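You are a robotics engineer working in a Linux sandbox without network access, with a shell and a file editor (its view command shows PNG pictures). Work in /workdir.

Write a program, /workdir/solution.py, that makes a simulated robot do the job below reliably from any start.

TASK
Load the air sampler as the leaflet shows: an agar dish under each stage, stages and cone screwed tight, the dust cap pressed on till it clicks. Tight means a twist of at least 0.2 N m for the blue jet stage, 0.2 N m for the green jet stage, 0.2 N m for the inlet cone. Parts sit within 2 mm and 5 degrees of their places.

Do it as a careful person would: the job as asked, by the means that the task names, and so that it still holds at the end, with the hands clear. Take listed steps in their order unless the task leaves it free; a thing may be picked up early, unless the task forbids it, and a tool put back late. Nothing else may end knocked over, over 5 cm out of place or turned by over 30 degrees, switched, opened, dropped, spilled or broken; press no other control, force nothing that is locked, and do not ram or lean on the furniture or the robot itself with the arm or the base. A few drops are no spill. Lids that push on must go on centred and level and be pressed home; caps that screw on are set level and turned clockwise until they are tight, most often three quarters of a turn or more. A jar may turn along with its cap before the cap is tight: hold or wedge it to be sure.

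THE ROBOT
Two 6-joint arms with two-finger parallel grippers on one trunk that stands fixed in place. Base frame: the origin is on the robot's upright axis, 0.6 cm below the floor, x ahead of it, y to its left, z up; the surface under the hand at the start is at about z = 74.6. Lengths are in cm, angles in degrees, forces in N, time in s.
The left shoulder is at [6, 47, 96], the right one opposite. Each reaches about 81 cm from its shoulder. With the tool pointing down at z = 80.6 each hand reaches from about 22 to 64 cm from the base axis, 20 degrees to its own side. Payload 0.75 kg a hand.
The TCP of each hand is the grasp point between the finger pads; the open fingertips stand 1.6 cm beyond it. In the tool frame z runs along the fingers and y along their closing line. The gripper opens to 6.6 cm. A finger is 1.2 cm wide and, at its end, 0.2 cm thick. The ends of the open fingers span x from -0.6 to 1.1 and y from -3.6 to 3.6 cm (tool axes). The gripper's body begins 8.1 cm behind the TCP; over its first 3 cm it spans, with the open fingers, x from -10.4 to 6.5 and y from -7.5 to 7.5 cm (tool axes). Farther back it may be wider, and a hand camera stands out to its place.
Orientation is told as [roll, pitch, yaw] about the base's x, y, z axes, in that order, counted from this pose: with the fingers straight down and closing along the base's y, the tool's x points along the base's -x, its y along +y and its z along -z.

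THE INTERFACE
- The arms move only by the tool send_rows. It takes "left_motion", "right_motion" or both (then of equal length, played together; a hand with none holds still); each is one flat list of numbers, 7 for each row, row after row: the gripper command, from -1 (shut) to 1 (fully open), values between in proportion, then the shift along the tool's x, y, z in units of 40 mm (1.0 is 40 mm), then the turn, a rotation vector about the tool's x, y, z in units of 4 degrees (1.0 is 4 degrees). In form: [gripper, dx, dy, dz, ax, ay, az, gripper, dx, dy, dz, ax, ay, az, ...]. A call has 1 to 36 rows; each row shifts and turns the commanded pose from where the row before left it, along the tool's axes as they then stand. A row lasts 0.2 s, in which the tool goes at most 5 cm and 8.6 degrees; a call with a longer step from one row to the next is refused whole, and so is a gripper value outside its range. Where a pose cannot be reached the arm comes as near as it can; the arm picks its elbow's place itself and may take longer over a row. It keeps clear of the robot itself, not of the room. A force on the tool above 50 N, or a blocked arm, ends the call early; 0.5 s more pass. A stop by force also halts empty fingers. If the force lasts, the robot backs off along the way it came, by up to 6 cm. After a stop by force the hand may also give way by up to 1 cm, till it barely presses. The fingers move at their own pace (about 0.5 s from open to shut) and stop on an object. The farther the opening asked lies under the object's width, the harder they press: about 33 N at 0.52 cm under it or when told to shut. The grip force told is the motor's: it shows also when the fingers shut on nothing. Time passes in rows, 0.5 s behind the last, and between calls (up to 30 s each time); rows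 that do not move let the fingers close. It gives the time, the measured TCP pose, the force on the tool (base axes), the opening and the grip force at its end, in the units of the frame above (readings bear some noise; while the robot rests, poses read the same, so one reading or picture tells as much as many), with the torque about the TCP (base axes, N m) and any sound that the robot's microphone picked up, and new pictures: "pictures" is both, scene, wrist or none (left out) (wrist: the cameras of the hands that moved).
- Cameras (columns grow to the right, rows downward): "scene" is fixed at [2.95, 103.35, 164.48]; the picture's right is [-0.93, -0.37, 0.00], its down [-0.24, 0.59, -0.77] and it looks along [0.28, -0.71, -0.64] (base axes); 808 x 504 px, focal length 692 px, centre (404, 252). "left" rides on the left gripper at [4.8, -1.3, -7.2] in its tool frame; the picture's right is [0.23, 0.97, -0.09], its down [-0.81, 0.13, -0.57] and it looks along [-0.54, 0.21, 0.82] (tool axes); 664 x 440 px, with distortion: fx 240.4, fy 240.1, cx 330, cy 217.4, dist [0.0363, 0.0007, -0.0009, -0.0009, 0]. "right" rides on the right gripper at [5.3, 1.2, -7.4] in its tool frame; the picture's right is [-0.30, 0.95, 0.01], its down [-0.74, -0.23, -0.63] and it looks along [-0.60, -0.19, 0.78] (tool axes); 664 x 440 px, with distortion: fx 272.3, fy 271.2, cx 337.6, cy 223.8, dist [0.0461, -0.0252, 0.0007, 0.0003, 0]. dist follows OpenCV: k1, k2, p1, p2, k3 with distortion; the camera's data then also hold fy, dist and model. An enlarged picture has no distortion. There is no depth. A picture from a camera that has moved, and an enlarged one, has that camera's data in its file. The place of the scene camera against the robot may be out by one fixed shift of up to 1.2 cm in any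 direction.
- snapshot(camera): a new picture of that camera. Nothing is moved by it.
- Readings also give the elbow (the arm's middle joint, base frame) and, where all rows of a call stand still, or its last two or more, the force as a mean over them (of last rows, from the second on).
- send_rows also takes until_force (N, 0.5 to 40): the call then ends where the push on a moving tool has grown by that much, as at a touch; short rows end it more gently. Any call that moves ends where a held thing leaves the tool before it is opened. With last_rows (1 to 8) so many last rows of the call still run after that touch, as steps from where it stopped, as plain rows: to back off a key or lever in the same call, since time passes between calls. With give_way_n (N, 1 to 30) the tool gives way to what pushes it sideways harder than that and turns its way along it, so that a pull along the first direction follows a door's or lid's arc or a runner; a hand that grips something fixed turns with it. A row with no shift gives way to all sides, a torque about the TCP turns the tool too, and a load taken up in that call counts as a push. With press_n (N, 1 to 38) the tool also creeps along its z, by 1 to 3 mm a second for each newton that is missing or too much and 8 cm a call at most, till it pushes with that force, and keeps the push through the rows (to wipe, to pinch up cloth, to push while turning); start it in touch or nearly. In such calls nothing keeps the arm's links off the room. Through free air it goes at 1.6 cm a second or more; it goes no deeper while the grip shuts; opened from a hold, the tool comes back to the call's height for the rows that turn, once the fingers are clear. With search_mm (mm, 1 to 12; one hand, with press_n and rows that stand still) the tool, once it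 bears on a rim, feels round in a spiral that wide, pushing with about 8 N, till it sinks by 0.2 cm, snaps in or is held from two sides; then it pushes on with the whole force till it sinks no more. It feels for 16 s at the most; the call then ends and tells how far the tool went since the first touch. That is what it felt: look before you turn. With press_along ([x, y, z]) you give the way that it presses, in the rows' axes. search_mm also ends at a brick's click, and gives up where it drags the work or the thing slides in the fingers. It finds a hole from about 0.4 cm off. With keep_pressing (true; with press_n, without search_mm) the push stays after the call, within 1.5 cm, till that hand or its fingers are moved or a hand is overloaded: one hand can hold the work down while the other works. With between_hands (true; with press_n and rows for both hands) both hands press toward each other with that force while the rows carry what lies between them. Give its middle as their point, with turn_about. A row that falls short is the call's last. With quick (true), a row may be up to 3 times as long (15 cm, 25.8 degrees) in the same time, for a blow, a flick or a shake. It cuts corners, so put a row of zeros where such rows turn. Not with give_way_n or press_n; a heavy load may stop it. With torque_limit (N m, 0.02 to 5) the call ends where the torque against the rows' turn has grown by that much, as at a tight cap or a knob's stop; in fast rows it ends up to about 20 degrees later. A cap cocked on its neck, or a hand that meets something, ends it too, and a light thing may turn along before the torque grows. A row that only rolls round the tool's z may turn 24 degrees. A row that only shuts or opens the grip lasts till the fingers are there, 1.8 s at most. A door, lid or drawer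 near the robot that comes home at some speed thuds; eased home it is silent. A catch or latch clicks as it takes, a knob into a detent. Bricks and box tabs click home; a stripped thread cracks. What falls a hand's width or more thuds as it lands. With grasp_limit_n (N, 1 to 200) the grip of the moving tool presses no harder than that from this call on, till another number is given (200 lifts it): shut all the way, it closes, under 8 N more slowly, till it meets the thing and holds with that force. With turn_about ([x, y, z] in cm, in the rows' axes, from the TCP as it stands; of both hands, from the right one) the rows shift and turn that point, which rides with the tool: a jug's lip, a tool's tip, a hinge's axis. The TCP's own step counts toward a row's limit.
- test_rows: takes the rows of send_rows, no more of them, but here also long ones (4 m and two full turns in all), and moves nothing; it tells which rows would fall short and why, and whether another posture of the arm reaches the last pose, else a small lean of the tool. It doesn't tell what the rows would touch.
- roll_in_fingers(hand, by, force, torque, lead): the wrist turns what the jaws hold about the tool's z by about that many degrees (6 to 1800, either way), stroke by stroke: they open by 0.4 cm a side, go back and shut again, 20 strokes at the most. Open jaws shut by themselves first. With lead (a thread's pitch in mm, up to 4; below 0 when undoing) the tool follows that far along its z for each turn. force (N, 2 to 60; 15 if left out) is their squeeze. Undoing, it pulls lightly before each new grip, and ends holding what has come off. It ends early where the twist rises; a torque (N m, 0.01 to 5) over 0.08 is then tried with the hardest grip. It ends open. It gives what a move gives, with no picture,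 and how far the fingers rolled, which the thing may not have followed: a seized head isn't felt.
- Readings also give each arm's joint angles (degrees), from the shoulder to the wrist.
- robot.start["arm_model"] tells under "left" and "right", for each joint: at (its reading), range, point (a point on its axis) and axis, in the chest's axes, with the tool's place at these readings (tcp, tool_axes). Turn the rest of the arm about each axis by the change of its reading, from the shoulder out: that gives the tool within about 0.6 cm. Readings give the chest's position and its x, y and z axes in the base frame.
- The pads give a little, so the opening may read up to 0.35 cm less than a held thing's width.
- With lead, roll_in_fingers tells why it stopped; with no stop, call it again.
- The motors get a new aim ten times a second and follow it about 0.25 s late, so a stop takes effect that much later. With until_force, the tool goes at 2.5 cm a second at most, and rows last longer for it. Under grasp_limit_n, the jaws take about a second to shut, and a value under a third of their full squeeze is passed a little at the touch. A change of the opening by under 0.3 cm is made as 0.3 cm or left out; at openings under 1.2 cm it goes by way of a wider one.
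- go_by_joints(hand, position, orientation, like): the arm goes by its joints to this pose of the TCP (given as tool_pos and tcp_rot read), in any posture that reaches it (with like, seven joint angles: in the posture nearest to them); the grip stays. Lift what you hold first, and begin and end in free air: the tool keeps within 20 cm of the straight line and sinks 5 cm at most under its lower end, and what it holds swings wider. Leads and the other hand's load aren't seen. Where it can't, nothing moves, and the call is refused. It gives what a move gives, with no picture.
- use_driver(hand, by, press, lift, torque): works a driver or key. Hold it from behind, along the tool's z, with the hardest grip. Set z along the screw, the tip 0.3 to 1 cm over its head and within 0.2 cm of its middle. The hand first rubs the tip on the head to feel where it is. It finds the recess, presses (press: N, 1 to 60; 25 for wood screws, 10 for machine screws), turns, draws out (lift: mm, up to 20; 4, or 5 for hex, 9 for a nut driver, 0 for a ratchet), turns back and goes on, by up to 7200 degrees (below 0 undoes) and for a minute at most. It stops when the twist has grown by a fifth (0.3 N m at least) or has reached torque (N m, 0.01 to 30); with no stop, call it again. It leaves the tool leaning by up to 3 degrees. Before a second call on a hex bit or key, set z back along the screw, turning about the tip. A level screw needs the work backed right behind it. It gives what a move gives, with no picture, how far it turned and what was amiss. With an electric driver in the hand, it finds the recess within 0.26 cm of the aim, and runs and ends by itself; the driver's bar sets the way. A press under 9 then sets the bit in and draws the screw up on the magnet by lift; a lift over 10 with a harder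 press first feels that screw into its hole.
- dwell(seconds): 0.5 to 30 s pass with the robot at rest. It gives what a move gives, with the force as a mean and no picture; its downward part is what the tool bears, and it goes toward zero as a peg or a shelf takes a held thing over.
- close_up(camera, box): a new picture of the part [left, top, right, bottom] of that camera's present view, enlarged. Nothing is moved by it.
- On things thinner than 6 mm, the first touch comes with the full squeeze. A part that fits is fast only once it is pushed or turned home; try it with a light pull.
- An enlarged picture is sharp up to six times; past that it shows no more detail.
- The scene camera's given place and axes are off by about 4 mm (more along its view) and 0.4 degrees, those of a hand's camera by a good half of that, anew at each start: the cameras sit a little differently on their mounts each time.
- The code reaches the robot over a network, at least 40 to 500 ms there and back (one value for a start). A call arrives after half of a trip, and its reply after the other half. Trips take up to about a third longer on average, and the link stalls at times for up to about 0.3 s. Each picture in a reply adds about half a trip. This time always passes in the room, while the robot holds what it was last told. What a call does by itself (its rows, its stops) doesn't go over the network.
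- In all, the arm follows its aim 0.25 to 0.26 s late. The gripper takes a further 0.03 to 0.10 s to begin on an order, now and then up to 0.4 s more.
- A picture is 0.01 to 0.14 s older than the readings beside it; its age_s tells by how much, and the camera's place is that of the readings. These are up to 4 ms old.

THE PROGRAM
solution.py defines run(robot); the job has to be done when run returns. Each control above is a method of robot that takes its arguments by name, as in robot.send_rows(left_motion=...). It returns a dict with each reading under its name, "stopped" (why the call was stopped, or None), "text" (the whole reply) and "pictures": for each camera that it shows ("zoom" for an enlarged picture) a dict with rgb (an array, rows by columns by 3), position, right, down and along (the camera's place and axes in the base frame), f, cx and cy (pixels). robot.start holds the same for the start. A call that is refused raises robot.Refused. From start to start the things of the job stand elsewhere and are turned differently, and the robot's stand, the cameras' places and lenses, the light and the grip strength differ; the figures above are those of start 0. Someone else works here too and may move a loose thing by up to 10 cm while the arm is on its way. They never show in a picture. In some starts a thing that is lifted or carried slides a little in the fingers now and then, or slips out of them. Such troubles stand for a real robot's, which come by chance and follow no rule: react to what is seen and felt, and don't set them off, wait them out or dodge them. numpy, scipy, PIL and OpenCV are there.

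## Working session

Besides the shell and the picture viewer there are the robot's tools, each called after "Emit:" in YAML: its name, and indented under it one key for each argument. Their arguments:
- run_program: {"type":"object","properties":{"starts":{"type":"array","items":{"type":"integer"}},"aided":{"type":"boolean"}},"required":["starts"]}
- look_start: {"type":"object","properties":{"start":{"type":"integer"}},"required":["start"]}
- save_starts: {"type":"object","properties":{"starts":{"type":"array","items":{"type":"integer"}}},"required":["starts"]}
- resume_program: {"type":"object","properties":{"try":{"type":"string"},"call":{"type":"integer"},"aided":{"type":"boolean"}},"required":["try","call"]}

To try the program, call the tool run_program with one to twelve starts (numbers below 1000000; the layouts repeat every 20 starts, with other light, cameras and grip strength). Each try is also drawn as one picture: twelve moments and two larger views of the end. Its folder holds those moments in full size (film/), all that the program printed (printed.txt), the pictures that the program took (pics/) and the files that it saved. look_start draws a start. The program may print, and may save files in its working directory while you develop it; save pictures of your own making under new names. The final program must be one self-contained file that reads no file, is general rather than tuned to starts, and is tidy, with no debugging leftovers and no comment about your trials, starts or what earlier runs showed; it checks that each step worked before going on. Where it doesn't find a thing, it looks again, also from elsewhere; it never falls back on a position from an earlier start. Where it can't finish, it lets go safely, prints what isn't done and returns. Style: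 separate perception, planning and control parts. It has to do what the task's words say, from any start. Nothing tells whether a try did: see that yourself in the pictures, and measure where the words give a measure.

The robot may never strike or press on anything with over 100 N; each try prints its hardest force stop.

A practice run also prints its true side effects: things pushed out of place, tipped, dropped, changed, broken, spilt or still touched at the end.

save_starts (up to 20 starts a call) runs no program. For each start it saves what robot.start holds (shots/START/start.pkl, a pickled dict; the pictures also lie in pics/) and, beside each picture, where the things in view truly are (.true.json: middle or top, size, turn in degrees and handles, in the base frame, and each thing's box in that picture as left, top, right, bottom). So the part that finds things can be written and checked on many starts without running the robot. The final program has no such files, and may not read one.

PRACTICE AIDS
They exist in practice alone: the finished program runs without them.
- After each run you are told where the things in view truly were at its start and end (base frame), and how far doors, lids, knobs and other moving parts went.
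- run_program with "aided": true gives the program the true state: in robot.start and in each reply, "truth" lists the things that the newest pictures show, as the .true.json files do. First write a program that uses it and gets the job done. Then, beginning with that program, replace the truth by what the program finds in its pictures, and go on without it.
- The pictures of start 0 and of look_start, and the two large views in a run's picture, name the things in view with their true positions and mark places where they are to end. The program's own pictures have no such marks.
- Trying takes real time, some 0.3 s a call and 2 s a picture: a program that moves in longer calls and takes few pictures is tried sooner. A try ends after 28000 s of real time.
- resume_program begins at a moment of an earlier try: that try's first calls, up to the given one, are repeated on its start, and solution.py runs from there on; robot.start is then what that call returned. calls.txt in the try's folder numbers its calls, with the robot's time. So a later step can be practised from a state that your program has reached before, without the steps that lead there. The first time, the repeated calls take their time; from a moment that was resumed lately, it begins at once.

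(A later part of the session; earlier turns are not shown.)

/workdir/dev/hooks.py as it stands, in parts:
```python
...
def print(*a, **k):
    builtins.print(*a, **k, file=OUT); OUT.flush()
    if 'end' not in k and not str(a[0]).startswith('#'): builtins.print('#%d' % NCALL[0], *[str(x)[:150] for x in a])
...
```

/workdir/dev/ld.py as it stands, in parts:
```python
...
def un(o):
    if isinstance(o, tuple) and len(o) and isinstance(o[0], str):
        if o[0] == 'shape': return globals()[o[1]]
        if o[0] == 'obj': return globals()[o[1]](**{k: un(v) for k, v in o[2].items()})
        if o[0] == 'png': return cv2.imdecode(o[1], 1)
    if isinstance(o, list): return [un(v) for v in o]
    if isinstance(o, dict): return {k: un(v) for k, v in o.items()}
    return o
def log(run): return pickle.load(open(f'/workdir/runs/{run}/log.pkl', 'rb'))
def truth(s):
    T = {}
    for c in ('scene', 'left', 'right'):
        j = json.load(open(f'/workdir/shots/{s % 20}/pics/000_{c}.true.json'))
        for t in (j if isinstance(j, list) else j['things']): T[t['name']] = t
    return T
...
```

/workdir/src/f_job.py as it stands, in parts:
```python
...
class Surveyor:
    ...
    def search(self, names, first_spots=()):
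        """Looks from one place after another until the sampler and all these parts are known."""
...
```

```bash
cd /workdir && cat src/e_control.py
```

```text
# ======================================================================================
# Control: the link to the robot, and arms that make up for their joints' friction
# ======================================================================================

class Mishap(Exception):
    """A step went wrong; another attempt may mend it."""


class Link:
    """Passes calls to the robot and keeps its newest readings."""

    def __init__(self, robot):
        self.robot = robot
        self.readings = dict(robot.start)

    def call(self, name, **arguments):
        reply = getattr(self.robot, name)(**arguments)
        self.readings.update(reply)
        return reply


class Friction:
    """How far each joint stays behind its aim, moving up or down; learnt as the arm moves."""
    LEARNING_RATE = np.array([0.3, 0.6, 0.35, 0.15, 0.25, 0.15])

    def __init__(self, linkage):
        self.linkage = linkage
        self.learnt = np.zeros((2, 6))

    def bounds(self, q):
        stretch = flat_length(self.linkage.chain(q)[1] - self.linkage.shoulder) / 50
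        rising = [-0.16, -1.7 + 1.3 * stretch, -0.5, -0.08, -0.05, -0.15]
        falling = [0.16, -0.55 + 2.6 * stretch, 0.45, 0.08, 0.3, 0.15]
        return np.array([rising, falling]) + self.learnt

    def lag(self, q, senses):
        """Joint angles less their aims; a sense of zero leaves a joint in the middle of its play."""
        rising, falling = self.bounds(q)
        return (rising + falling) / 2 + senses * (rising - falling) / 2

    def learn(self, q, aim, senses):
        miss = np.clip(q - aim - self.lag(q, senses), -0.8, 0.8) * self.LEARNING_RATE
        self.learnt[0] += miss * np.select([senses > 0, senses < 0], [1, 0.5])
        self.learnt[1] += miss * np.select([senses < 0, senses > 0], [1, 0.5])


class Arm:
    """One arm with its gripper and its camera."""
    ROW_SHIFT, ROW_TURN, ROWS_PER_CALL = 4.0, 4.0, 36
    LEAST_MOVE = np.array([0.035, 0.04, 0.07, 0.08, 0.08, 0.3])
    NUDGE = np.array([0, 0, 0, 0, 0, 2.5])      # a small roll makes the motors take up a tiny change of aim

    def __init__(self, link, side):
        start = link.robot.start
        self.link, self.side = link, side
        self.motors = Linkage(start["arm_model"][side], start["chest position"])     # as read and commanded
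        self.linkage = Linkage(start["arm_model"][side], start["chest position"])    # as set right by the camera
        self.friction = Friction(self.motors)
        self.aim = self.read_pose
        self.asked_opening = FULL_OPENING
        self.load = None            # the body in the fingers, in the tool's frame
        self.mounted_camera = Camera.of(start["pictures"][side]).in_tool(self.read_pose)

    def reading(self, name):
        return np.array(self.link.readings[f"{self.side}_{name}"], float)

    @property
    def read_pose(self):
        rotation = Rotation.from_euler("xyz", self.reading("tcp_rot"), degrees=True).as_matrix()
        return Pose(self.reading("tool_pos"), rotation @ TOOL_DOWN)

    @property
    def joints(self):
        return self.motors.joints(self.read_pose)

    @property
    def pose(self):
        return self.linkage.pose(self.joints)

    @property
    def opening(self):
        return float(self.reading("gripper_width"))

    @property
    def fingers(self):
        return Fingers(self.pose, self.opening)

    @property
    def camera(self):
        return self.mounted_camera.in_world(self.pose)

    def bearing_of(self, point):
        return bearing(point - self.linkage.shoulder)

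    def view(self, box=None):
        """An enlarged part of the camera's picture, or the whole of it."""
        box = box or [0, 0, *self.camera.size.tolist()]
        picture = self.link.call("close_up", camera=self.side, box=box)["pictures"]["zoom"]
        return View(picture["rgb"], replace(Camera.of(picture), eye=self.camera.eye, axes=self.camera.axes))

    def calibrate_camera(self):
        """Finds where the camera sits against the fingertips; tells whether that worked."""
        pose = self.pose
        shift, quality = fit_fingers(self.view(self.camera.box_round(pose.to_world(PINCH), 4.2)), self.fingers)
        if quality > 0.8:
            self.mounted_camera = replace(self.mounted_camera, eye=self.mounted_camera.eye - shift @ pose.axes)
        return quality > 0.8

    def correct(self, rotation, bodies):
        """Turns the hand's assumed pose about the wrist, and with it bodies that were seen from it."""
        seen = [body.in_tool(self.pose) for body in bodies]
        self.linkage.correct(self.joints, rotation)
        return [body.in_world(self.pose) for body in seen]

    def level_by(self, upright):
        """Corrects the hand's pose by a body seen just now that stands upright; returns that body."""
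        return self.correct(turn_onto(upright.axis, Z), [upright])[0]

    def send(self, aims, **options):
        """Plays a row for each aim, or more rows where a step is too long."""
        rows = []
        for aim in aims:
            start = self.aim
            count = 1 + int(max(np.linalg.norm(aim.pos - start.pos) / 4.8,
                                np.linalg.norm(turn_vector(start.axes.T @ aim.axes)) / 8.2))
            for k in range(count):
                step = start.toward(aim, (k + 1) / count)
                rows.append([2 * self.asked_opening / FULL_OPENING - 1,
                             *(self.aim.to_tool(step.pos) / self.ROW_SHIFT),
                             *(turn_vector(self.aim.axes.T @ step.axes) / self.ROW_TURN)])
                self.aim = step
        for k in range(0, len(rows), self.ROWS_PER_CALL):
            motion = {f"{self.side}_motion": np.ravel(rows[k:k + self.ROWS_PER_CALL]).tolist()}
            stopped = self.link.call("send_rows", **motion, **options)["stopped"]
            if stopped:
                self.aim = self.read_pose
                raise Mishap(stopped)

    def follow(self, path, free=True, nudge=False, **options):
        """Moves through a list of joint angles, with each aim set ahead by its joint's lag."""
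        path = np.array([self.joints, *path])
        steps = np.diff(path, axis=0)
        senses = np.sign(steps) * (np.abs(steps).sum(0) > self.LEAST_MOVE)
        aims = [q - self.friction.lag(q, sense) for q, sense in zip(path, [0.7 * senses[0], *senses])]
        last = aims.pop()
        aims += [last + nudge * self.NUDGE, last, last]
        self.send([self.motors.pose(aim) for aim in aims], **options)
        if free:
            self.friction.learn(self.joints, last, senses[-1])

    def glide(self, goal, pace=1.0, **options):
        """Moves the tool along a straight line, `pace` cm in a row."""
        self.follow(straight_path(self.linkage, self.pose, goal, pace), **options)

    def settle(self, goal, sideways=0.06, upward=0.1, tries=8):
        """Moves to a pose and corrects until the readings agree with it."""
        for attempt in range(tries):
            pose = self.pose
            miss = goal.to_world(PINCH) - pose.to_world(PINCH)
            askew = np.linalg.norm(turn_vector(goal.axes @ pose.axes.T))
            if max(flat_length(miss) / sideways, abs(miss[2]) / upward, askew) < 1 + attempt / tries:
                return
            self.glide(goal, 0.6, nudge=True)

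    def set_fingers(self, opening, force=200, rows=4):
        self.asked_opening = min(opening, FULL_OPENING)
        self.send([self.aim] * rows, grasp_limit_n=force)
```

```bash
cd /workdir && cat src/f_job.py; cat dev/hooks.py dev/tr.py dev/ld.py dev/mk.sh
```

```text
# ======================================================================================
# The job
# ======================================================================================

class Stuck(Exception):
    """The job can't be finished."""


def look(arm, guess, doubt, blockers=(), least=0.6):
    """Where the arm's camera sees a body that should be near a guess, or None."""
    box = arm.camera.box_round(guess.middle, guess.radius + doubt.across + 0.8)
    if box is None:
        return None
    match = fit_body(arm.view(box), guess, doubt, (arm.fingers, *blockers))
    return match.body if match.quality > least else None


def require(value, complaint):
    if not value:
        raise Mishap(complaint)
    return value


class Crew:
    """The two arms at the bench; one works while the other is parked."""

    def __init__(self, robot):
        self.link = Link(robot)
        self.arms = [Arm(self.link, "left"), Arm(self.link, "right")]
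        self.bench = Bench()
        self.parked = set()

    def park(self, arm):
        if arm not in self.parked:
            arm.follow(route(self.bench, arm, park_pose(arm)))
            self.parked.add(arm)

    def travel(self, arm, goal):
        self.park(self.arms[arm is self.arms[0]])
        self.parked.discard(arm)
        arm.follow(route(self.bench, arm, within_reach(arm.linkage, goal)))

    def nearest_arm(self, point):
        return min(self.arms, key=lambda arm: flat_length(point - arm.linkage.shoulder))


class Surveyor:
    """Finds the parts, the sampler and the leaflet with the hands' cameras."""
    SPOTS = ((40, 16), (56, 26), (40, -16), (56, -26), (58, -4), (58, 4), (28, 8), (40, 42), (68, 30),
             (28, -8), (40, -42), (68, -30), (24, -32), (24, 32))

    def __init__(self, crew):
        self.crew, self.bench = crew, crew.bench

    def sightings(self, arm, spot, reach, swing=0):
        """Looks down on a spot; yields the bodies near it, each with its tint and the wide view."""
        bench, spot = self.bench, np.r_[spot[:2], self.bench.table]
        pose = vantage(bench, arm, spot, 36, swing)
        if pose is None:
            return
        self.crew.travel(arm, pose)
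        wide, eye = arm.view(), arm.camera.eye
        grey = np.median(wide.rgb[:len(wide.rgb) // 3], axis=(0, 1))
        known = list(bench.stack)
        for middle in find_circles(wide, spot, reach):
            box, sight = arm.camera.box_round(middle, 6.5), np.linspace(middle, eye, 80)
            explained = any(body.distance(sight).min() < 0 for body in known)
            if box and not explained and not (bench.leaflet and bench.leaflet.hides(middle, eye)):
                view = arm.view(box)
                match = identify(view, middle, bench.scale, (arm.fingers,))
                if match.quality > 0.7:
                    known.append(match.body)
                    yield match.body, tint_of(view, match.body, grey), wide

    def scan(self, arm, spot, reach, swing=0):
        """Enters what stands near a spot in the bench's list; returns those things."""
        bench, seen = self.bench, list(self.sightings(arm, spot, reach, swing))
        if not seen:
            return []
        lean = unit(np.median([body.axis for body, _, _ in seen], axis=0))
        things = []
        for body, (as_seen, tint, wide) in zip(arm.correct(turn_onto(lean, Z), [s[0] for s in seen]), seen):
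            body = replace(body, axis=Z)
            if body.shape is not SOCKET:
                things.append(bench.note(body, tint))
            elif not bench.sampler and abs(tint) < 0.35:
                bench.sampler, bench.stack = replace(fit_housing(wide, as_seen), socket=body), [body]
        return things

    def gauge(self):
        """Measures the size of the parts and the height of the bench by seeing one part from two distances."""
        bench = self.bench
        for spot in self.SPOTS:
            arm = self.crew.nearest_arm(np.r_[spot, 0])
            found = (body for body, _, _ in self.sightings(arm, spot, 20) if body.shape is not SOCKET)
            body, looks = next(found, None), []
            for distance in (36, 22):
                pose = body and vantage(bench, arm, body.middle, distance)
                if pose and pose.pos[2] > bench.table + 11:
                    self.crew.travel(arm, pose)
                    body = look(arm, body, Doubt(2.5, 4, 4), least=0.75)
                    looks += [(arm.camera.eye, body.middle - arm.camera.eye)] if body else []
            if len(looks) == 2:
                (far_eye, far), (near_eye, near) = looks
                bench.scale = (near_eye - far_eye) @ unit(near) / ((far - near) @ unit(near))
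                body = arm.level_by(body)
                bench.table = (arm.camera.eye + bench.scale * (body.foot - arm.camera.eye))[2]
                return
        raise Stuck("no part was found")

    def search(self, names, first_spots=()):
        """Looks from one place after another until the sampler and all these parts are known."""
        for swing, spot in itertools.product((0, 35, -35), (*first_spots, *self.SPOTS)):
            if self.bench.sampler and len(self.bench.named(names)) == len(names):
                return
            self.scan(self.crew.nearest_arm(np.r_[spot[:2], 0]), spot, 24, swing)
        missing = [name for name in names if name not in self.bench.named(names)]
        raise Stuck(f"not found: {', '.join(missing) or 'the sampler'}")

    def read_order(self):
        """The names of the parts in the order that the leaflet shows."""
        bench = self.bench
        behind = np.r_[bench.sampler.socket.foot[:2], bench.table] + 22 * X
        for step in (0, 9, -9, 18, -18, 4, -4):
            spot = behind + step * Y
            for _ in range(2):
                arm = self.crew.nearest_arm(spot)
                self.crew.travel(arm, reading_pose(arm, spot))
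                box = arm.camera.box_round(spot + [7, 0, 12], 22)
                view = arm.view(box)
                leaflet, quality = find_leaflet(view, bench.table)
                if quality < 0.5:
                    break
                order = read_leaflet(view, leaflet)
                if order:
                    bench.leaflet = leaflet
                    return order
                spot = leaflet.foot
        raise Stuck("the leaflet could not be read")


class Fitter:
    """Takes single parts, sets them down, and fastens them."""

    def __init__(self, crew):
        self.crew, self.bench = crew, crew.bench

    def close_on(self, grasp, body, force):
        """Brings the open fingers from just above down round a body and shuts them; returns the body."""
        arm = grasp.arm
        arm.settle(grasp.at(body.top + 0.8 * Z), 0.3, 0.3)
        body = arm.level_by(require(look(arm, body, Doubt(0.9, 0.8, 3)), "the part is not under the hand"))
        arm.settle(grasp.at(body.top + 0.4 * Z), 0.08, 0.2)
        arm.glide(grasp.at(body.grip_point), 0.3, nudge=True)
        arm.settle(grasp.at(body.grip_point), 0.12, 0.1, tries=4)
        arm.set_fingers(0, force, rows=8)
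        require(abs(arm.opening - 2 * body.shape.grip_radius * body.scale) < 0.4, "the fingers missed the part")
        return body

    def check_load(self, arm):
        """Sees how the load lies in the fingers."""
        seen = look(arm, arm.load.in_world(arm.pose), Doubt(0.8, 0.8, 8))
        arm.load = require(seen, "the part is not in the fingers").in_tool(arm.pose)

    def take(self, grasp, thing, force):
        arm, body = grasp.arm, thing.body
        self.crew.travel(arm, grasp.at(body.top + 4.5 * Z))
        body = arm.level_by(require(look(arm, body, Doubt(2.2, 2, 5)), "the part has moved"))
        thing.body = self.close_on(grasp, body, force)
        arm.load = thing.body.in_tool(arm.pose)
        self.bench.things.remove(thing)
        arm.glide(arm.pose.shifted(2.5 * Z), 0.6)
        self.check_load(arm)

    def let_go(self, arm):
        arm.set_fingers(FULL_OPENING)
        arm.load = None
        arm.glide(within_reach(arm.linkage, arm.pose.shifted(2 * Z)), 0.6)

    def set_down(self, grasp, foot):
        """Stands the load on the bench."""
        arm = grasp.arm
        self.crew.travel(arm, carrying_pose(arm.load, grasp, foot + 2.5 * Z))
        self.check_load(arm)
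        for height in np.arange(1.2, -2, -0.4):
            arm.glide(carrying_pose(arm.load, grasp, foot + height * Z), 0.3, free=height > 1, nudge=True)
            body = arm.load.in_world(arm.pose)
            if body.foot[2] > foot[2] + height + 0.4:
                break
        self.let_go(arm)
        return body

    def sight_stack(self, grasp):
        """Looks past the load at the top of the stack from either side, and enters where it is."""
        arm, bench, looks = grasp.arm, self.bench, []
        for side, doubt in ((1, Doubt(2.5, 2.5, 5)), (-1, Doubt(1.5, 1, 2))):
            seat = bench.base.seat_for(arm.load.shape)
            over = carrying_pose(arm.load, grasp, bench.stack[-1].top + turn(grasp.heading * Z) @ [-BACK_STEP, 0, 2.3])
            swing = side * np.degrees(SIDE_STEP / flat_length(seat.foot - arm.linkage.shoulder))
            self.crew.travel(arm, over.turned(turn(swing * Z), arm.linkage.shoulder))
            seen = require(look(arm, bench.base, doubt, [arm.load.in_world(arm.pose)], 0.45), "the stack is not in sight")
            seen = arm.level_by(seen)
            bench.shift_stack(seen.top - bench.base.top)
            wrist = arm.linkage.chain(arm.joints)[1]
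            looks.append((wrist, seen.top - wrist))
        (wrist1, reach1), (wrist2, reach2) = looks
        yaw = turn_onto((reach1 - reach2) * [1, 1, 0], (wrist2 - wrist1) * [1, 1, 0])
        arm.correct(yaw, [])
        bench.shift_stack((wrist1 + wrist2 + yaw @ (reach1 + reach2)) / 2 - bench.base.top)
        note('sight', wrist1 + reach1, wrist2 + reach2, 'yaw', turn_vector(yaw)[2], bench.base.top)

    def put_on_stack(self, grasp):
        """Lowers the load onto its seat, and keeps hold of it."""
        arm, bench = grasp.arm, self.bench
        self.sight_stack(grasp)
        seat, rim = bench.base.seat_for(arm.load.shape), bench.base.top
        arm.glide(carrying_pose(arm.load, grasp, bench.stack[-1].top + 2 * Z), 1.2)
        self.check_load(arm)
        if bench.stack[-1].shape is DISH:
            arm.settle(carrying_pose(arm.load, grasp, bench.stack[-1].top + 0.4 * Z), 0.12, 0.25)
        arm.settle(carrying_pose(arm.load, grasp, rim + 0.3 * Z), 0.05, 0.15)
        st(arm, 'above', rim)
        b = look(arm, bench.base, Doubt(.3, .3, 1), [arm.load.in_world(arm.pose)], 0.1); note('direct', b and b.top - rim)
        for foot in (rim - 0.1 * Z, seat.foot - 0.1 * Z):
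            arm.glide(carrying_pose(arm.load, grasp, foot), 0.2, free=False, nudge=True)
            st(arm, 'lower', seat.foot)
        self.check_load(arm)
        st(arm, 'seen', seat.foot)

    def inspect(self, arm, shape):
        """The part on top of the stack as the empty hand sees it from just above."""
        seat = self.bench.base.seat_for(shape)
        body = look(arm, seat, Doubt(0.6, 0.8, 5))
        note('inspect', body and body.foot - seat.foot, body and np.degrees(body.axis[:2]))
        return body

    def turn_part(self, arm, axis_point, sweep):
        start = arm.pose
        for angle in np.arange(10, sweep + 1, 10):
            path = [arm.linkage.joints(start.turned(turn(-(angle - d) * Z), axis_point).shifted(-0.2 * Z)) for d in (5, 0)]
            arm.follow(path, free=False)
            twist = -arm.reading("ft_torque") @ arm.pose.axes[:, 2]
            print('  %.2f' % twist, end='')
            if twist > 0.33:
                st(arm, 'tight')
                return True
        st(arm, 'turned')
        return False

    def screw_tight(self, arm, shape, force):
        body = self.bench.base.seat_for(shape)
        self.let_go(arm)
        self.inspect(arm, shape); truth(arm)
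        stroke = plan_stroke(self.bench, self.crew.arms, body)
        grasp, arm = stroke.grasp, stroke.grasp.arm
        note('stroke', arm.side, grasp.tilt, stroke.sweep)
        self.bench.stack.append(body)
        self.crew.travel(arm, grasp.at(body.top + 3 * Z))
        body = arm.level_by(require(look(arm, body, Doubt(2.2, 2, 5)), "the part has moved"))
        for _ in range(int(800 / stroke.sweep)):
            body = self.close_on(grasp, body, force)
            note('body', body.foot)
            tight = self.turn_part(arm, body.foot, stroke.sweep)
            self.let_go(arm); truth(arm)
            if tight:
                break
            self.crew.travel(arm, grasp.at(body.top + 1.5 * Z))
        self.bench.stack.pop()

    def press_home(self, arm):
        self.let_go(arm)
        self.inspect(arm, CAP); truth(arm)


class Job:
    ATTEMPTS = 4

    def __init__(self, robot):
        self.crew = Crew(robot)
        self.bench, self.arms = self.crew.bench, self.crew.arms
        self.surveyor, self.fitter = Surveyor(self.crew), Fitter(self.crew)
        self.to_do = list(PARTS)

    def do(self):
        for arm in self.arms:
            arm.calibrate_camera()
            self.crew.park(arm)
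        self.surveyor.gauge()
        note('gauge', self.bench.scale * 100, self.bench.table)
        self.surveyor.search(self.to_do)
        self.to_do = self.surveyor.read_order()
        report(self)
        later = self.bench
        for name in self.to_do:
            thing = self.bench.named(self.to_do)[name]
            if not mounting_grasp(later.without(thing), self.arms, thing.body):
                self.persist(self.relay, name, later)
            later = later.after_mounting(thing)
        while self.to_do:
            self.persist(self.mount, self.to_do[0])
            self.to_do.pop(0)
        for arm in self.arms:
            self.crew.park(arm)

    def persist(self, step, name, *details):
        for _ in range(self.ATTEMPTS):
            try:
                return step(name, *details)
            except Mishap as mishap:
                print(f"{name}: {mishap}")
                for arm in set(self.arms) - self.crew.parked:
                    self.fitter.let_go(arm)
        raise Stuck(f"the {name} could not be handled")

    def locate(self, name):
        """Looks afresh at a part and at what stands round it."""
        spots = []
        for _ in range(4):
            self.surveyor.search(self.to_do, spots)
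            thing = self.bench.named(self.to_do)[name]
            spots = [thing.body.foot]
            if thing in self.surveyor.scan(self.crew.nearest_arm(spots[0]), spots[0], 14):
                return thing
            self.bench.things.remove(thing)
        raise Mishap("it is not where it was seen")

    def relay(self, name, later):
        thing = self.locate(name)
        relay = plan_relay(self.bench.without(thing), later.without(thing), self.arms, thing.body)
        require(relay, "there is no room to take it")
        note('RELAY', name, relay.take.arm.side, relay.take.tilt, relay.take.heading, relay.foot, relay.cost)
        self.fitter.take(relay.take, thing, PARTS[name].grip_force)
        foot = np.r_[relay.foot[:2], thing.body.foot[2]]
        thing.body = self.fitter.set_down(relay.put, foot)
        self.bench.things.append(thing)

    def mount(self, name):
        thing, kind = self.locate(name), PARTS[name]
        grasp = mounting_grasp(self.bench.without(thing), self.arms, thing.body)
        if not grasp:
            self.relay(name, self.bench)
            raise Mishap("it had to be moved")
        note('MOUNT', name, grasp.arm.side, grasp.tilt, grasp.heading, grasp.cost); NAME[0] = name
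        arm = grasp.arm
        self.fitter.take(grasp, thing, kind.grip_force)
        note('width', arm.opening / 2 / kind.shape.grip_radius * 100, arm.load.grip_point)
        self.fitter.put_on_stack(replace(grasp, heading=arm.bearing_of(self.bench.base.foot)))
        if kind.shape is DISH:
            self.fitter.let_go(arm)
            self.fitter.inspect(arm, DISH); truth(arm)
        elif kind.shape is CAP:
            self.fitter.press_home(arm)
        else:
            self.fitter.screw_tight(arm, kind.shape, kind.grip_force)
        self.bench.stack.append(self.bench.base.seat_for(kind.shape))


def run(robot):
    job = Job(robot)
    try:
        job.do()
    except Stuck as trouble:
        print(f"Stopped: {trouble}. Not done: {', '.join(job.to_do)}.")


# ---- development hooks ----
import pickle, time, builtins, traceback
np.set_printoptions(precision=2, suppress=True, linewidth=220)
LOG = []; NCALL = [0]; NAME = ['']; OUT = open('trace.txt', 'w'); SUM = []
def print(*a, **k):
    builtins.print(*a, **k, file=OUT); OUT.flush()
    if 'end' not in k and not str(a[0]).startswith('#'): builtins.print('#%d' % NCALL[0], *[str(x)[:150] for x in a])
def note(*a): print('#%d' % NCALL[0], *['%.2f' % x if isinstance(x, float) else x for x in a])
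def st(a, tag, ref=None):
    p = a.pose; b = a.load and a.load.in_world(p)
    note(tag, *(('foot-ref', b.foot - ref, 'tilt', np.degrees(b.axis[:2])) if ref is not None else ('pinch', p.to_world(PINCH))), 'F', a.reading('wrist_force').round(), 'T', a.reading('ft_torque'), 'w', a.opening, a.reading('grasp_force'))
def truth(a):
    T = [t for t in a.link.readings.get('truth', []) if NAME[0] in t['name']]
    if 'truth' in a.link.robot.start:
        T = [t for t in a.link.call('snapshot', camera=a.side)['truth'] if NAME[0] in t['name']]
        note('TRUTH', [(t['centre'], t['foot_top_z'], t['yaw'], t['tilt']) for t in T])
def report(job):
    b = job.bench; LOG.append(('bench', _plain([(t.body, t.tint) for t in b.things]), _plain(b.sampler), _plain(b.leaflet), b.table, b.scale, job.to_do[:]))
    note('order', [n[:2] for n in job.to_do], 'sampler', b.sampler.socket.foot, b.sampler.heading, 'leaflet', b.leaflet.foot, 'things', len(b.things))
    for n, t in b.named(job.to_do).items(): note('  ', n, t.body.foot, float(np.degrees(np.angle(t.tint))), abs(t.tint))
def _plain(o):
    if isinstance(o, Shape): return ('shape', [k for k in ('SOCKET', 'STAGE', 'DISH', 'CONE', 'CAP') if globals()[k] is o][0])
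    if hasattr(o, '__dataclass_fields__'): return ('obj', type(o).__name__, {k: _plain(getattr(o, k)) for k in o.__dataclass_fields__})
    if isinstance(o, (list, tuple)): return [_plain(x) for x in o]
    return o
def _wrap():
    global fit_body, look
    call0 = Link.call
    def call(self, name, **a):
        r = call0(self, name, **a); NCALL[0] += 1
        LOG.append(('call', NCALL[0], name, a, {k: v for k, v in r.items() if k != 'pictures'}))
        extra = [l for l in r['text'].split('\n') if not l.startswith(('left_', 'right_', 'chest', 'time_s', 'taken', 'stopped', 'stops so')) and 'f, cx and cy' not in l and 'joints allow' not in l]
        if r['stopped'] or extra: note(name, 'STOP' if r['stopped'] else 'TEXT', r['stopped'] or '', extra)
        return r
    Link.call = call
    view0 = Arm.view
    def view(self, box=None):
        v = view0(self, box); LOG.append(('view', NCALL[0], ('png', cv2.imencode('.png', v.rgb)[1]), _plain(v.camera), _plain(self.fingers))); return v
    Arm.view = view
    learn0 = Friction.learn
    def learn(self, q, aim, senses):
        LOG.append(('lag', NCALL[0], self.linkage.sense, q, aim, senses, self.lag(q, senses))); learn0(self, q, aim, senses)
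    Friction.learn = learn
    settle0 = Arm.settle
    def settle(self, goal, *a, **k):
        n = NCALL[0]; r = settle0(self, goal, *a, **k); LOG.append(('settle', n, NCALL[0] - n, a, self.pose.to_world(PINCH) - goal.to_world(PINCH))); return r
    Arm.settle = settle
    fit0 = fit_body
    def fit_body(view, guess, doubt, blockers=()):
        m = fit0(view, guess, doubt, blockers)
        LOG.append(('fit', NCALL[0], _plain(guess), _plain(doubt), _plain(blockers), _plain(m))); LAST[0] = m
        return m
    look0 = look
    def look(arm, guess, *a, **k):
        LAST[0] = None; b = look0(arm, guess, *a, **k); m = LAST[0]
        if m: note('   look', _plain(guess.shape)[1], float(m.quality), m.body.middle - guess.middle, np.degrees((m.body.axis - guess.axis)[:2]).round(1), '' if b else 'REJECTED')
        else: note('   look: out of view')
        return b
LAST = [None]
_wrap()
_run0 = run
def run(robot):
    try: _run0(robot)
    except Exception: print('CRASH', traceback.format_exc()[-140:]); print('#', traceback.format_exc())
    finally: pickle.dump(LOG, open('log.pkl', 'wb'))
import sys,re
t=open(f'/workdir/runs/{sys.argv[1]}/trace.txt').read()
t=re.sub(r'#\d+ send_rows TEXT \["\w+ joints allow[^"]*"\]\n','',t)
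a,b=(int(x) for x in sys.argv[2:4]); pat=sys.argv[4] if len(sys.argv)>4 else ''
for l in t.split('\n'):
    m=re.search(r'#(\d+)',l)
    if m: n=int(m[1])
    if a<=n<=b and ((not re.search(pat[1:],l)) if pat.startswith('!') else re.search(pat,l)): print(re.sub(r' +',' ',l).replace('[ ','[').replace(' ]',']').replace('0.','.') if 0 else re.sub(r'(?<![\d])0\.(?=\d)','.',re.sub(r' +',' ',l).replace('[ ','[').replace(' ]',']'))[:230])
import pickle, glob, json, sys, os, time
sys.path.insert(0, '/workdir/dev')
from tm import mont
for f in sorted(glob.glob('/workdir/src/[a-z]_*.py')): exec(open(f).read())
np.set_printoptions(precision=2, suppress=True, linewidth=220)
def un(o):
    if isinstance(o, tuple) and len(o) and isinstance(o[0], str):
        if o[0] == 'shape': return globals()[o[1]]
        if o[0] == 'obj': return globals()[o[1]](**{k: un(v) for k, v in o[2].items()})
        if o[0] == 'png': return cv2.imdecode(o[1], 1)
    if isinstance(o, list): return [un(v) for v in o]
    if isinstance(o, dict): return {k: un(v) for k, v in o.items()}
    return o
def log(run): return pickle.load(open(f'/workdir/runs/{run}/log.pkl', 'rb'))
def truth(s):
    T = {}
    for c in ('scene', 'left', 'right'):
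        j = json.load(open(f'/workdir/shots/{s % 20}/pics/000_{c}.true.json'))
        for t in (j if isinstance(j, list) else j['things']): T[t['name']] = t
    return T
def bgr(rgb): return np.ascontiguousarray(rgb[..., ::-1])
#!/bin/sh
cd /workdir && cat src/[a-z]_*.py "$@" > solution.py && python3 -c "
import ast;ast.parse(open('solution.py').read())"
```

View /workdir/start0/pics/000_scene.png

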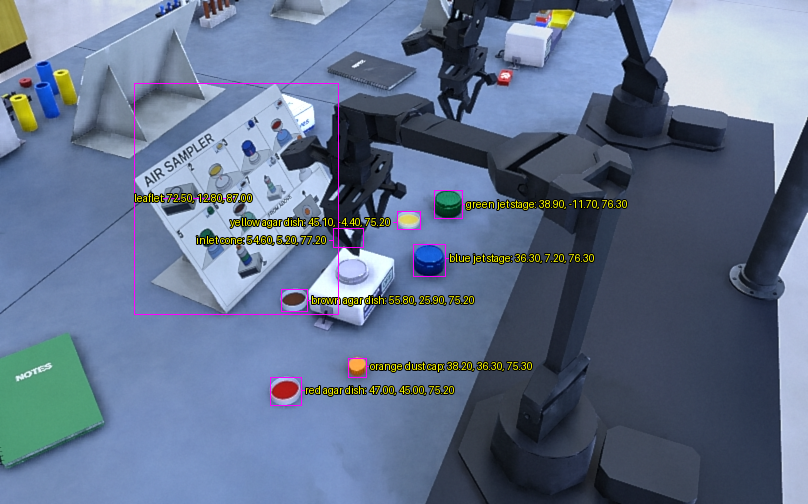

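```bash
cd /workdir && cat > dev/tr.py <<'E'
import sys,re
t=open(f'/workdir/runs/{sys.argv[1]}/trace.txt').read()
t=re.sub(r'#\d+ send_rows TEXT +\[".{0,12}joints allow.*\n','',t)
a,b=(int(x) for x in sys.argv[2:4]); pat=sys.argv[4] if len(sys.argv)>4 else ''
n=0
for l in t.split('\n'):
    m=re.search(r'#(\d+)',l)
    if m: n=int(m[1])
    if a<=n<=b and ((not re.search(pat[1:],l)) if pat.startswith('!') else re.search(pat,l)): print(re.sub(r'(?<![\d])0\.(?=\d)','.',re.sub(r' +',' ',l).replace('[ ','[').replace(' ]',']'))[:230])
E
python3 dev/tr.py 010_start6 0 60 '!look' | head -20; python3 dev/tr.py 010_start6 455 500 | head -40; ls runs/010_start6 runs/010_start6/film | head -40; cat dev/tm.py
```

```text
#11 gauge 107.11 74.00
#52 order ['re', 'bl', 'br', 'gr', 'ye', 'in', 'du'] sampler [47.68 15.6 80.16] 2 leaflet [72.5 15.25 73.56] things 8
#52 red agar dish [56.76 23.47 73.97] 1.67 1.31
#52 blue jet stage [34.35 3.26 73.81] -154.63 2.03
#52 brown agar dish [57.94 33.97 74.07] 14.46 .76
#52 green jet stage [32.97 19.63 73.9] 138.77 1.58
#52 yellow agar dish [50.2 34.54 74.02] 38.36 1.74
#52 inlet cone [52.29 -5.51 73.84] 1.50 .10
#52 dust cap [43.76 -2.4 73.89] 17.68 2.62
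#59 MOUNT red agar dish left 18 -134.71 3.47
#455 lower foot-ref [.03 -.09 .06] tilt [-.06 .27] F [-3. 2. 6.] T [-.02 .18 .06] w 5.33 7.6
#456 look DISH .78 [-.01 0. .03] [.4 -.4] 
#456 seen foot-ref [.02 -.08 .09] tilt [.34 -.09] F [-3. 2. 6.] T [-.02 .18 .06] w 5.33 7.6
#459 look DISH .87 [.01 -.13 .05] [.5 -0.] 
#459 inspect [0. -.13 .05] [.5 -.05]
#460 TRUTH [([47.0, 14.9, 88.0], [87.3, 88.7], 145.0, 0)]
#465 MOUNT inlet cone left 36 -49.29 3.23
#467 look: out of view
inlet cone: the part has moved
#474 MOUNT inlet cone left 36 -49.42 3.24
#476 look: out of view
inlet cone: the part has moved
#483 MOUNT inlet cone left 32 -49.43 3.21
#485 look: out of view
inlet cone: the part has moved
#492 MOUNT inlet cone left 36 -49.43 3.23
#494 look: out of view
inlet cone: the part has moved
Stopped: the inlet cone could not be handled. Not done: inlet cone, dust cap.

runs/010_start6:
calls.txt
film
film.png
log.pkl
pics
printed.txt
solution.py
trace.txt

runs/010_start6/film:
00_0s.png
01_43s.png
02_83s.png
03_121s.png
04_171s.png
05_242s.png
06_335s.png
07_464s.png
08_643s.png
09_752s.png
10_883s.png
11_1014s.png
import sys,cv2,numpy as np
def mont(files,out,cols=3,w=540):
    ims=[]
    for f in files:
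        im=cv2.imread(f) if isinstance(f,str) else f
        im=cv2.resize(im,(w,int(im.shape[0]*w/im.shape[1])),interpolation=cv2.INTER_AREA)
        if isinstance(f,str): cv2.putText(im,f.split('/')[-1][:-4],(5,16),0,0.5,(0,0,255),1)
        ims.append(im)
    h=max(i.shape[0] for i in ims)
    ims=[cv2.copyMakeBorder(i,0,h-i.shape[0],0,0,0) for i in ims]
    while len(ims)%cols: ims.append(ims[0]*0)
    cv2.imwrite(out,np.vstack([np.hstack(ims[i:i+cols]) for i in range(0,len(ims),cols)]))
if __name__=='__main__':
    mont(sys.argv[4:],sys.argv[1],int(sys.argv[2]),int(sys.argv[3]))
```

```bash
cd /workdir && python3 dev/tr.py 010_start16 0 600 '!look' | head -20; cat > dev/t_bench.py <<'E'
exec(open('/workdir/dev/ld.py').read())
L=log(sys.argv[1])
e=[x for x in L if x[0]=='bench'][0]
for b,t in un(e[1]): print([k for k in ('SOCKET','STAGE','DISH','CONE','CAP') if globals()[k] is b.shape][0], b.foot, abs(t).round(2), np.degrees(np.angle(t)).round())
print(un(e[2]).heading, un(e[2]).socket.foot, un(e[3]))
for n,t in truth(int(sys.argv[1].split('start')[1])).items(): print(n, {k:v for k,v in t.items() if k in('centre','size','yaw','middle')})
E
python3 dev/t_bench.py 010_start16
```

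```text
#11 gauge 107.43 72.92
#53 order ['re', 'bl', 'ye', 'gr', 'br', 'in', 'du'] sampler [47.54 2.72 78.69] 0 leaflet [72.62 4.01 72.26] things 9
#53 red agar dish [33.43 20.4 72.52] -5.07 1.15
#53 blue jet stage [62. -26.08 72.46] -147.30 1.17
#53 yellow agar dish [56.3 24.33 72.56] 46.23 .99
#53 green jet stage [54.55 -11.4 72.31] 153.51 .87
#53 brown agar dish [68.09 31.48 72.45] 14.18 .40
#53 inlet cone [38.64 -3.07 72.4] -160.97 .07
#53 dust cap [53.96 13.51 72.53] 25.23 1.14
green jet stage: there is no room to take it
green jet stage: there is no room to take it
green jet stage: there is no room to take it
green jet stage: there is no room to take it
Stopped: the green jet stage could not be handled. Not done: red agar dish, blue jet stage, yellow agar dish, green jet stage, brown agar dish, inlet cone, dust cap.

CAP [53.96 13.51 72.53] 1.14 25.0
DISH [33.43 20.4  72.52] 1.15 -5.0
DISH [56.3  24.33 72.56] 0.99 46.0
DISH [68.09 31.48 72.45] 0.4 14.0
STAGE [ 54.55 -11.4   72.31] 0.87 154.0
STAGE [ 62.   -26.08  72.46] 1.17 -147.0
DISH [ 53.   -12.18  78.05] 0.81 151.0
STAGE [ 52.15 -14.04  72.39] 0.92 153.0
CONE [38.64 -3.07 72.4 ] 0.07 -161.0
0 [47.54  2.72 78.69] Leaflet(foot=array([72.62,  4.01, 72.26]), heading=np.float64(-11.654366319326428), scale=np.float64(1.061575651444735))
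red agar dish {'centre': [33.5, 20.8, 74.7], 'size': [5.1, 5.1, 1.3], 'yaw': 22.0}
yellow agar dish {'centre': [56.4, 24.7, 74.7], 'size': [5.1, 5.1, 1.3], 'yaw': 120.0}
brown agar dish {'centre': [67.7, 32.7, 74.7], 'size': [5.1, 5.1, 1.3], 'yaw': -95.0}
blue jet stage {'centre': [61.4, -24.1, 75.9], 'size': [6.5, 6.5, 3.6], 'yaw': -151.0}
green jet stage {'centre': [52.6, -11.2, 75.9], 'size': [6.5, 6.5, 3.6], 'yaw': 8.0}
inlet cone {'centre': [39.3, -1.3, 76.8], 'size': [6.5, 6.5, 5.5], 'yaw': 12.0}
orange dust cap {'centre': [54.4, 14.4, 74.9], 'size': [3.1, 3.1, 1.6], 'yaw': 171.0}
```

View /workdir/shots/16/pics/000_scene.png

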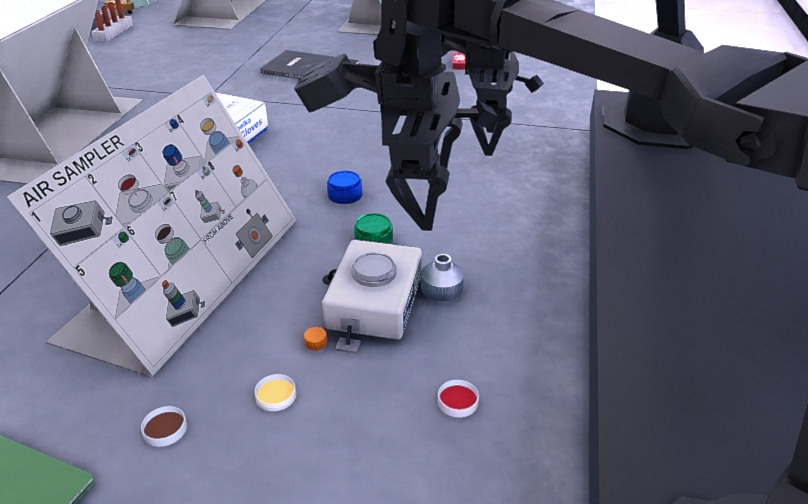

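```bash
cd /workdir && tail -5 runs/010_start12/printed.txt | cut -c1-400; python3 dev/tr.py 010_start12 470 730 '!look' | cut -c1-170 | head -70; python3 - <<'E'
exec(open('/workdir/dev/ld.py').read())
print(truth(0)['inlet cone'])
print([(s,n,t.get('tilt')) for s in range(20) for n,t in truth(s).items() if t.get('tilt') and 'leaf' not in n])
E
```

```text
#481 inlet cone: stopped in row 8 (right hand): the held thing left the tool; the commanded pose is now the measured one
#471 MOUNT inlet cone right 18 -2.24 1.77
#481 send_rows STOP stopped in row 8 (right hand): the held thing left the tool; the commanded pose is now the measured one ["right joints allow a turn about the tool's z
inlet cone: stopped in row 8 (right hand): the held thing left the tool; the commanded pose is now the measured one
#501 MOUNT inlet cone right 18 -2.02 1.86
#512 width 97.50 [.38 -.01 1.53]
#516 sight [44.85 -12.45 85.94] [44.91 -12.42 85.97] yaw .32 [44.84 -12.4 85.95]
#522 above foot-ref [-.05 -0. .26] tilt [.08 -.02] F [-1. -3. -5.] T [.12 .01 -.03] w 2.32 22.1
#523 direct [.07 -.04 -.32]
#524 lower foot-ref [.07 0. .65] tilt [.1 .12] F [-1. -2. 2.] T [-.02 .16 -.03] w 2.32 22.1
#525 lower foot-ref [.23 .08 .24] tilt [-.41 -.21] F [2. 2. 13.] T [-.42 .42 -.05] w 2.32 22.3
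#526 seen foot-ref [.14 .01 .32] tilt [.15 .09] F [2. 2. 13.] T [-.42 .42 -.05] w 2.32 22.3
#529 inspect [.1 -.01 .36] [.02 -.02]
#530 TRUTH [([45.5, -12.0, 88.2], [85.5, 90.9], 26.0, 0)]
#530 stroke right 12 100
#538 body [45. -12.45 85.52]
 .05 -.00 -.01 .05 .03 -.01 -.05 -.03 -.05 -.03#548 turned pinch [45.04 -12.27 90.17] F [-9. -10. 1.] T [.45 -.24 .08] w 2.36 23.2
#551 TRUTH [([45.5, -12.0, 88.1], [85.4, 90.8], -76.0, 0)]
#557 body [45. -12.43 85.42]
 .04 -.01 .03 .04 -.02 .03 .01 -.07 .02 .02#567 turned pinch [45.14 -12.24 90.1] F [-10. -12. 0.] T [.24 -.07 .07] w 2.32 22.2
#570 TRUTH [([45.5, -12.0, 88.1], [85.3, 90.8], -174.0, 0)]
#577 body [44.98 -12.45 85.39]
 .02 -.00 -.00 -.01 -.02 .04 -.03 .03 .00 .02#587 turned pinch [44.98 -12.27 90.21] F [-11. -11. 0.] T [.25 -.2 .08] w 2.38 22.2
#590 TRUTH [([45.5, -12.0, 88.0], [85.3, 90.7], 87.0, 0)]
#596 body [44.98 -12.45 85.3]
 .06 .02 .02 .01 .00 .02 .04 -.02 .01 -.01#606 turned pinch [44.98 -12.23 89.91] F [-12. -12. -1.] T [.41 -.16 .08] w 2.36 22.7
#609 TRUTH [([45.5, -12.0, 87.9], [85.2, 90.7], -14.0, 0)]
#614 body [44.99 -12.45 85.28]
 -.01 .02 .01 .00 -.01 .02 -.00 .01 -.02 .02#624 turned pinch [44.94 -12.26 89.98] F [-9. -8. 1.] T [.49 -.21 .13] w 2.32 23.1
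#627 TRUTH [([45.5, -12.0, 87.9], [85.2, 90.6], -114.0, 0)]
#635 body [44.99 -12.45 85.21]
 .06 .13 .15 .18 .11 .01 .21 .14 -.02 .20#645 turned pinch [45.08 -12.25 89.7] F [-11. -11. -0.] T [.42 -.15 .3] w 2.36 22.8
#648 TRUTH [([45.5, -12.0, 87.9], [85.2, 90.6], -135.0, 0)]
#654 body [45. -12.45 85.17]
 .27 .16 -.00 .23 .15 -.01 .20 .12 -.04 .23#664 turned pinch [45.08 -12.29 89.62] F [-10. -11. 0.] T [.35 -.2 .32] w 2.36 23.9
#667 TRUTH [([45.5, -12.0, 87.9], [85.2, 90.6], -135.0, 0)]
#674 body [44.98 -12.45 85.2]
 .31 .13 -.02 .22 .11 -.03 .21 .14 .01 .22#684 turned pinch [44.84 -12.25 90.04] F [-10. -9. -1.] T [.35 -.17 .31] w 2.36 23.9
#687 TRUTH [([45.5, -12.0, 87.9], [85.2, 90.6], -135.0, 0)]
#691 MOUNT dust cap right 24 -67.28 2.05
#703 width 97.33 [.37 -.01 1.63]
#708 sight [44.94 -12.35 90.63] [44.84 -12.38 90.62] yaw -.43 [44.94 -12.43 90.62]
#711 above foot-ref [.04 -.03 .2] tilt [-0. .16] F [-4. -2. 1.] T [.11 -.08 -.05] w 2.92 9.7
#712 direct [.01 -.02 .03]
#713 lower foot-ref [.03 -.08 1.11] tilt [-.1 -.04] F [2. 1. 4.] T [-.16 .3 -.04] w 2.92 9.8
#714 lower foot-ref [.09 .02 .15] tilt [-.35 -.04] F [-4. -3. 4.] T [.01 -.17 .01] w 2.94 10.1
#715 seen foot-ref [.08 .01 .15] tilt [-.22 .14] F [-4. -3. 4.] T [.01 -.17 .01] w 2.94 10.1
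#718 inspect [-0. -.03 .16] [.03 -.01]
#719 TRUTH [([45.4, -12.0, 90.3], [89.5, 91.1], 142.0, 0)]

{'name': 'inlet cone', 'centre': [54.6, 5.2, 77.2], 'size': [6.0, 6.0, 5.2], 'yaw': -38.0, 'tilt': 0, 'foot_top_z': [74.6, 79.8], 'box': [415, 165, 459, 210]}
[]
```

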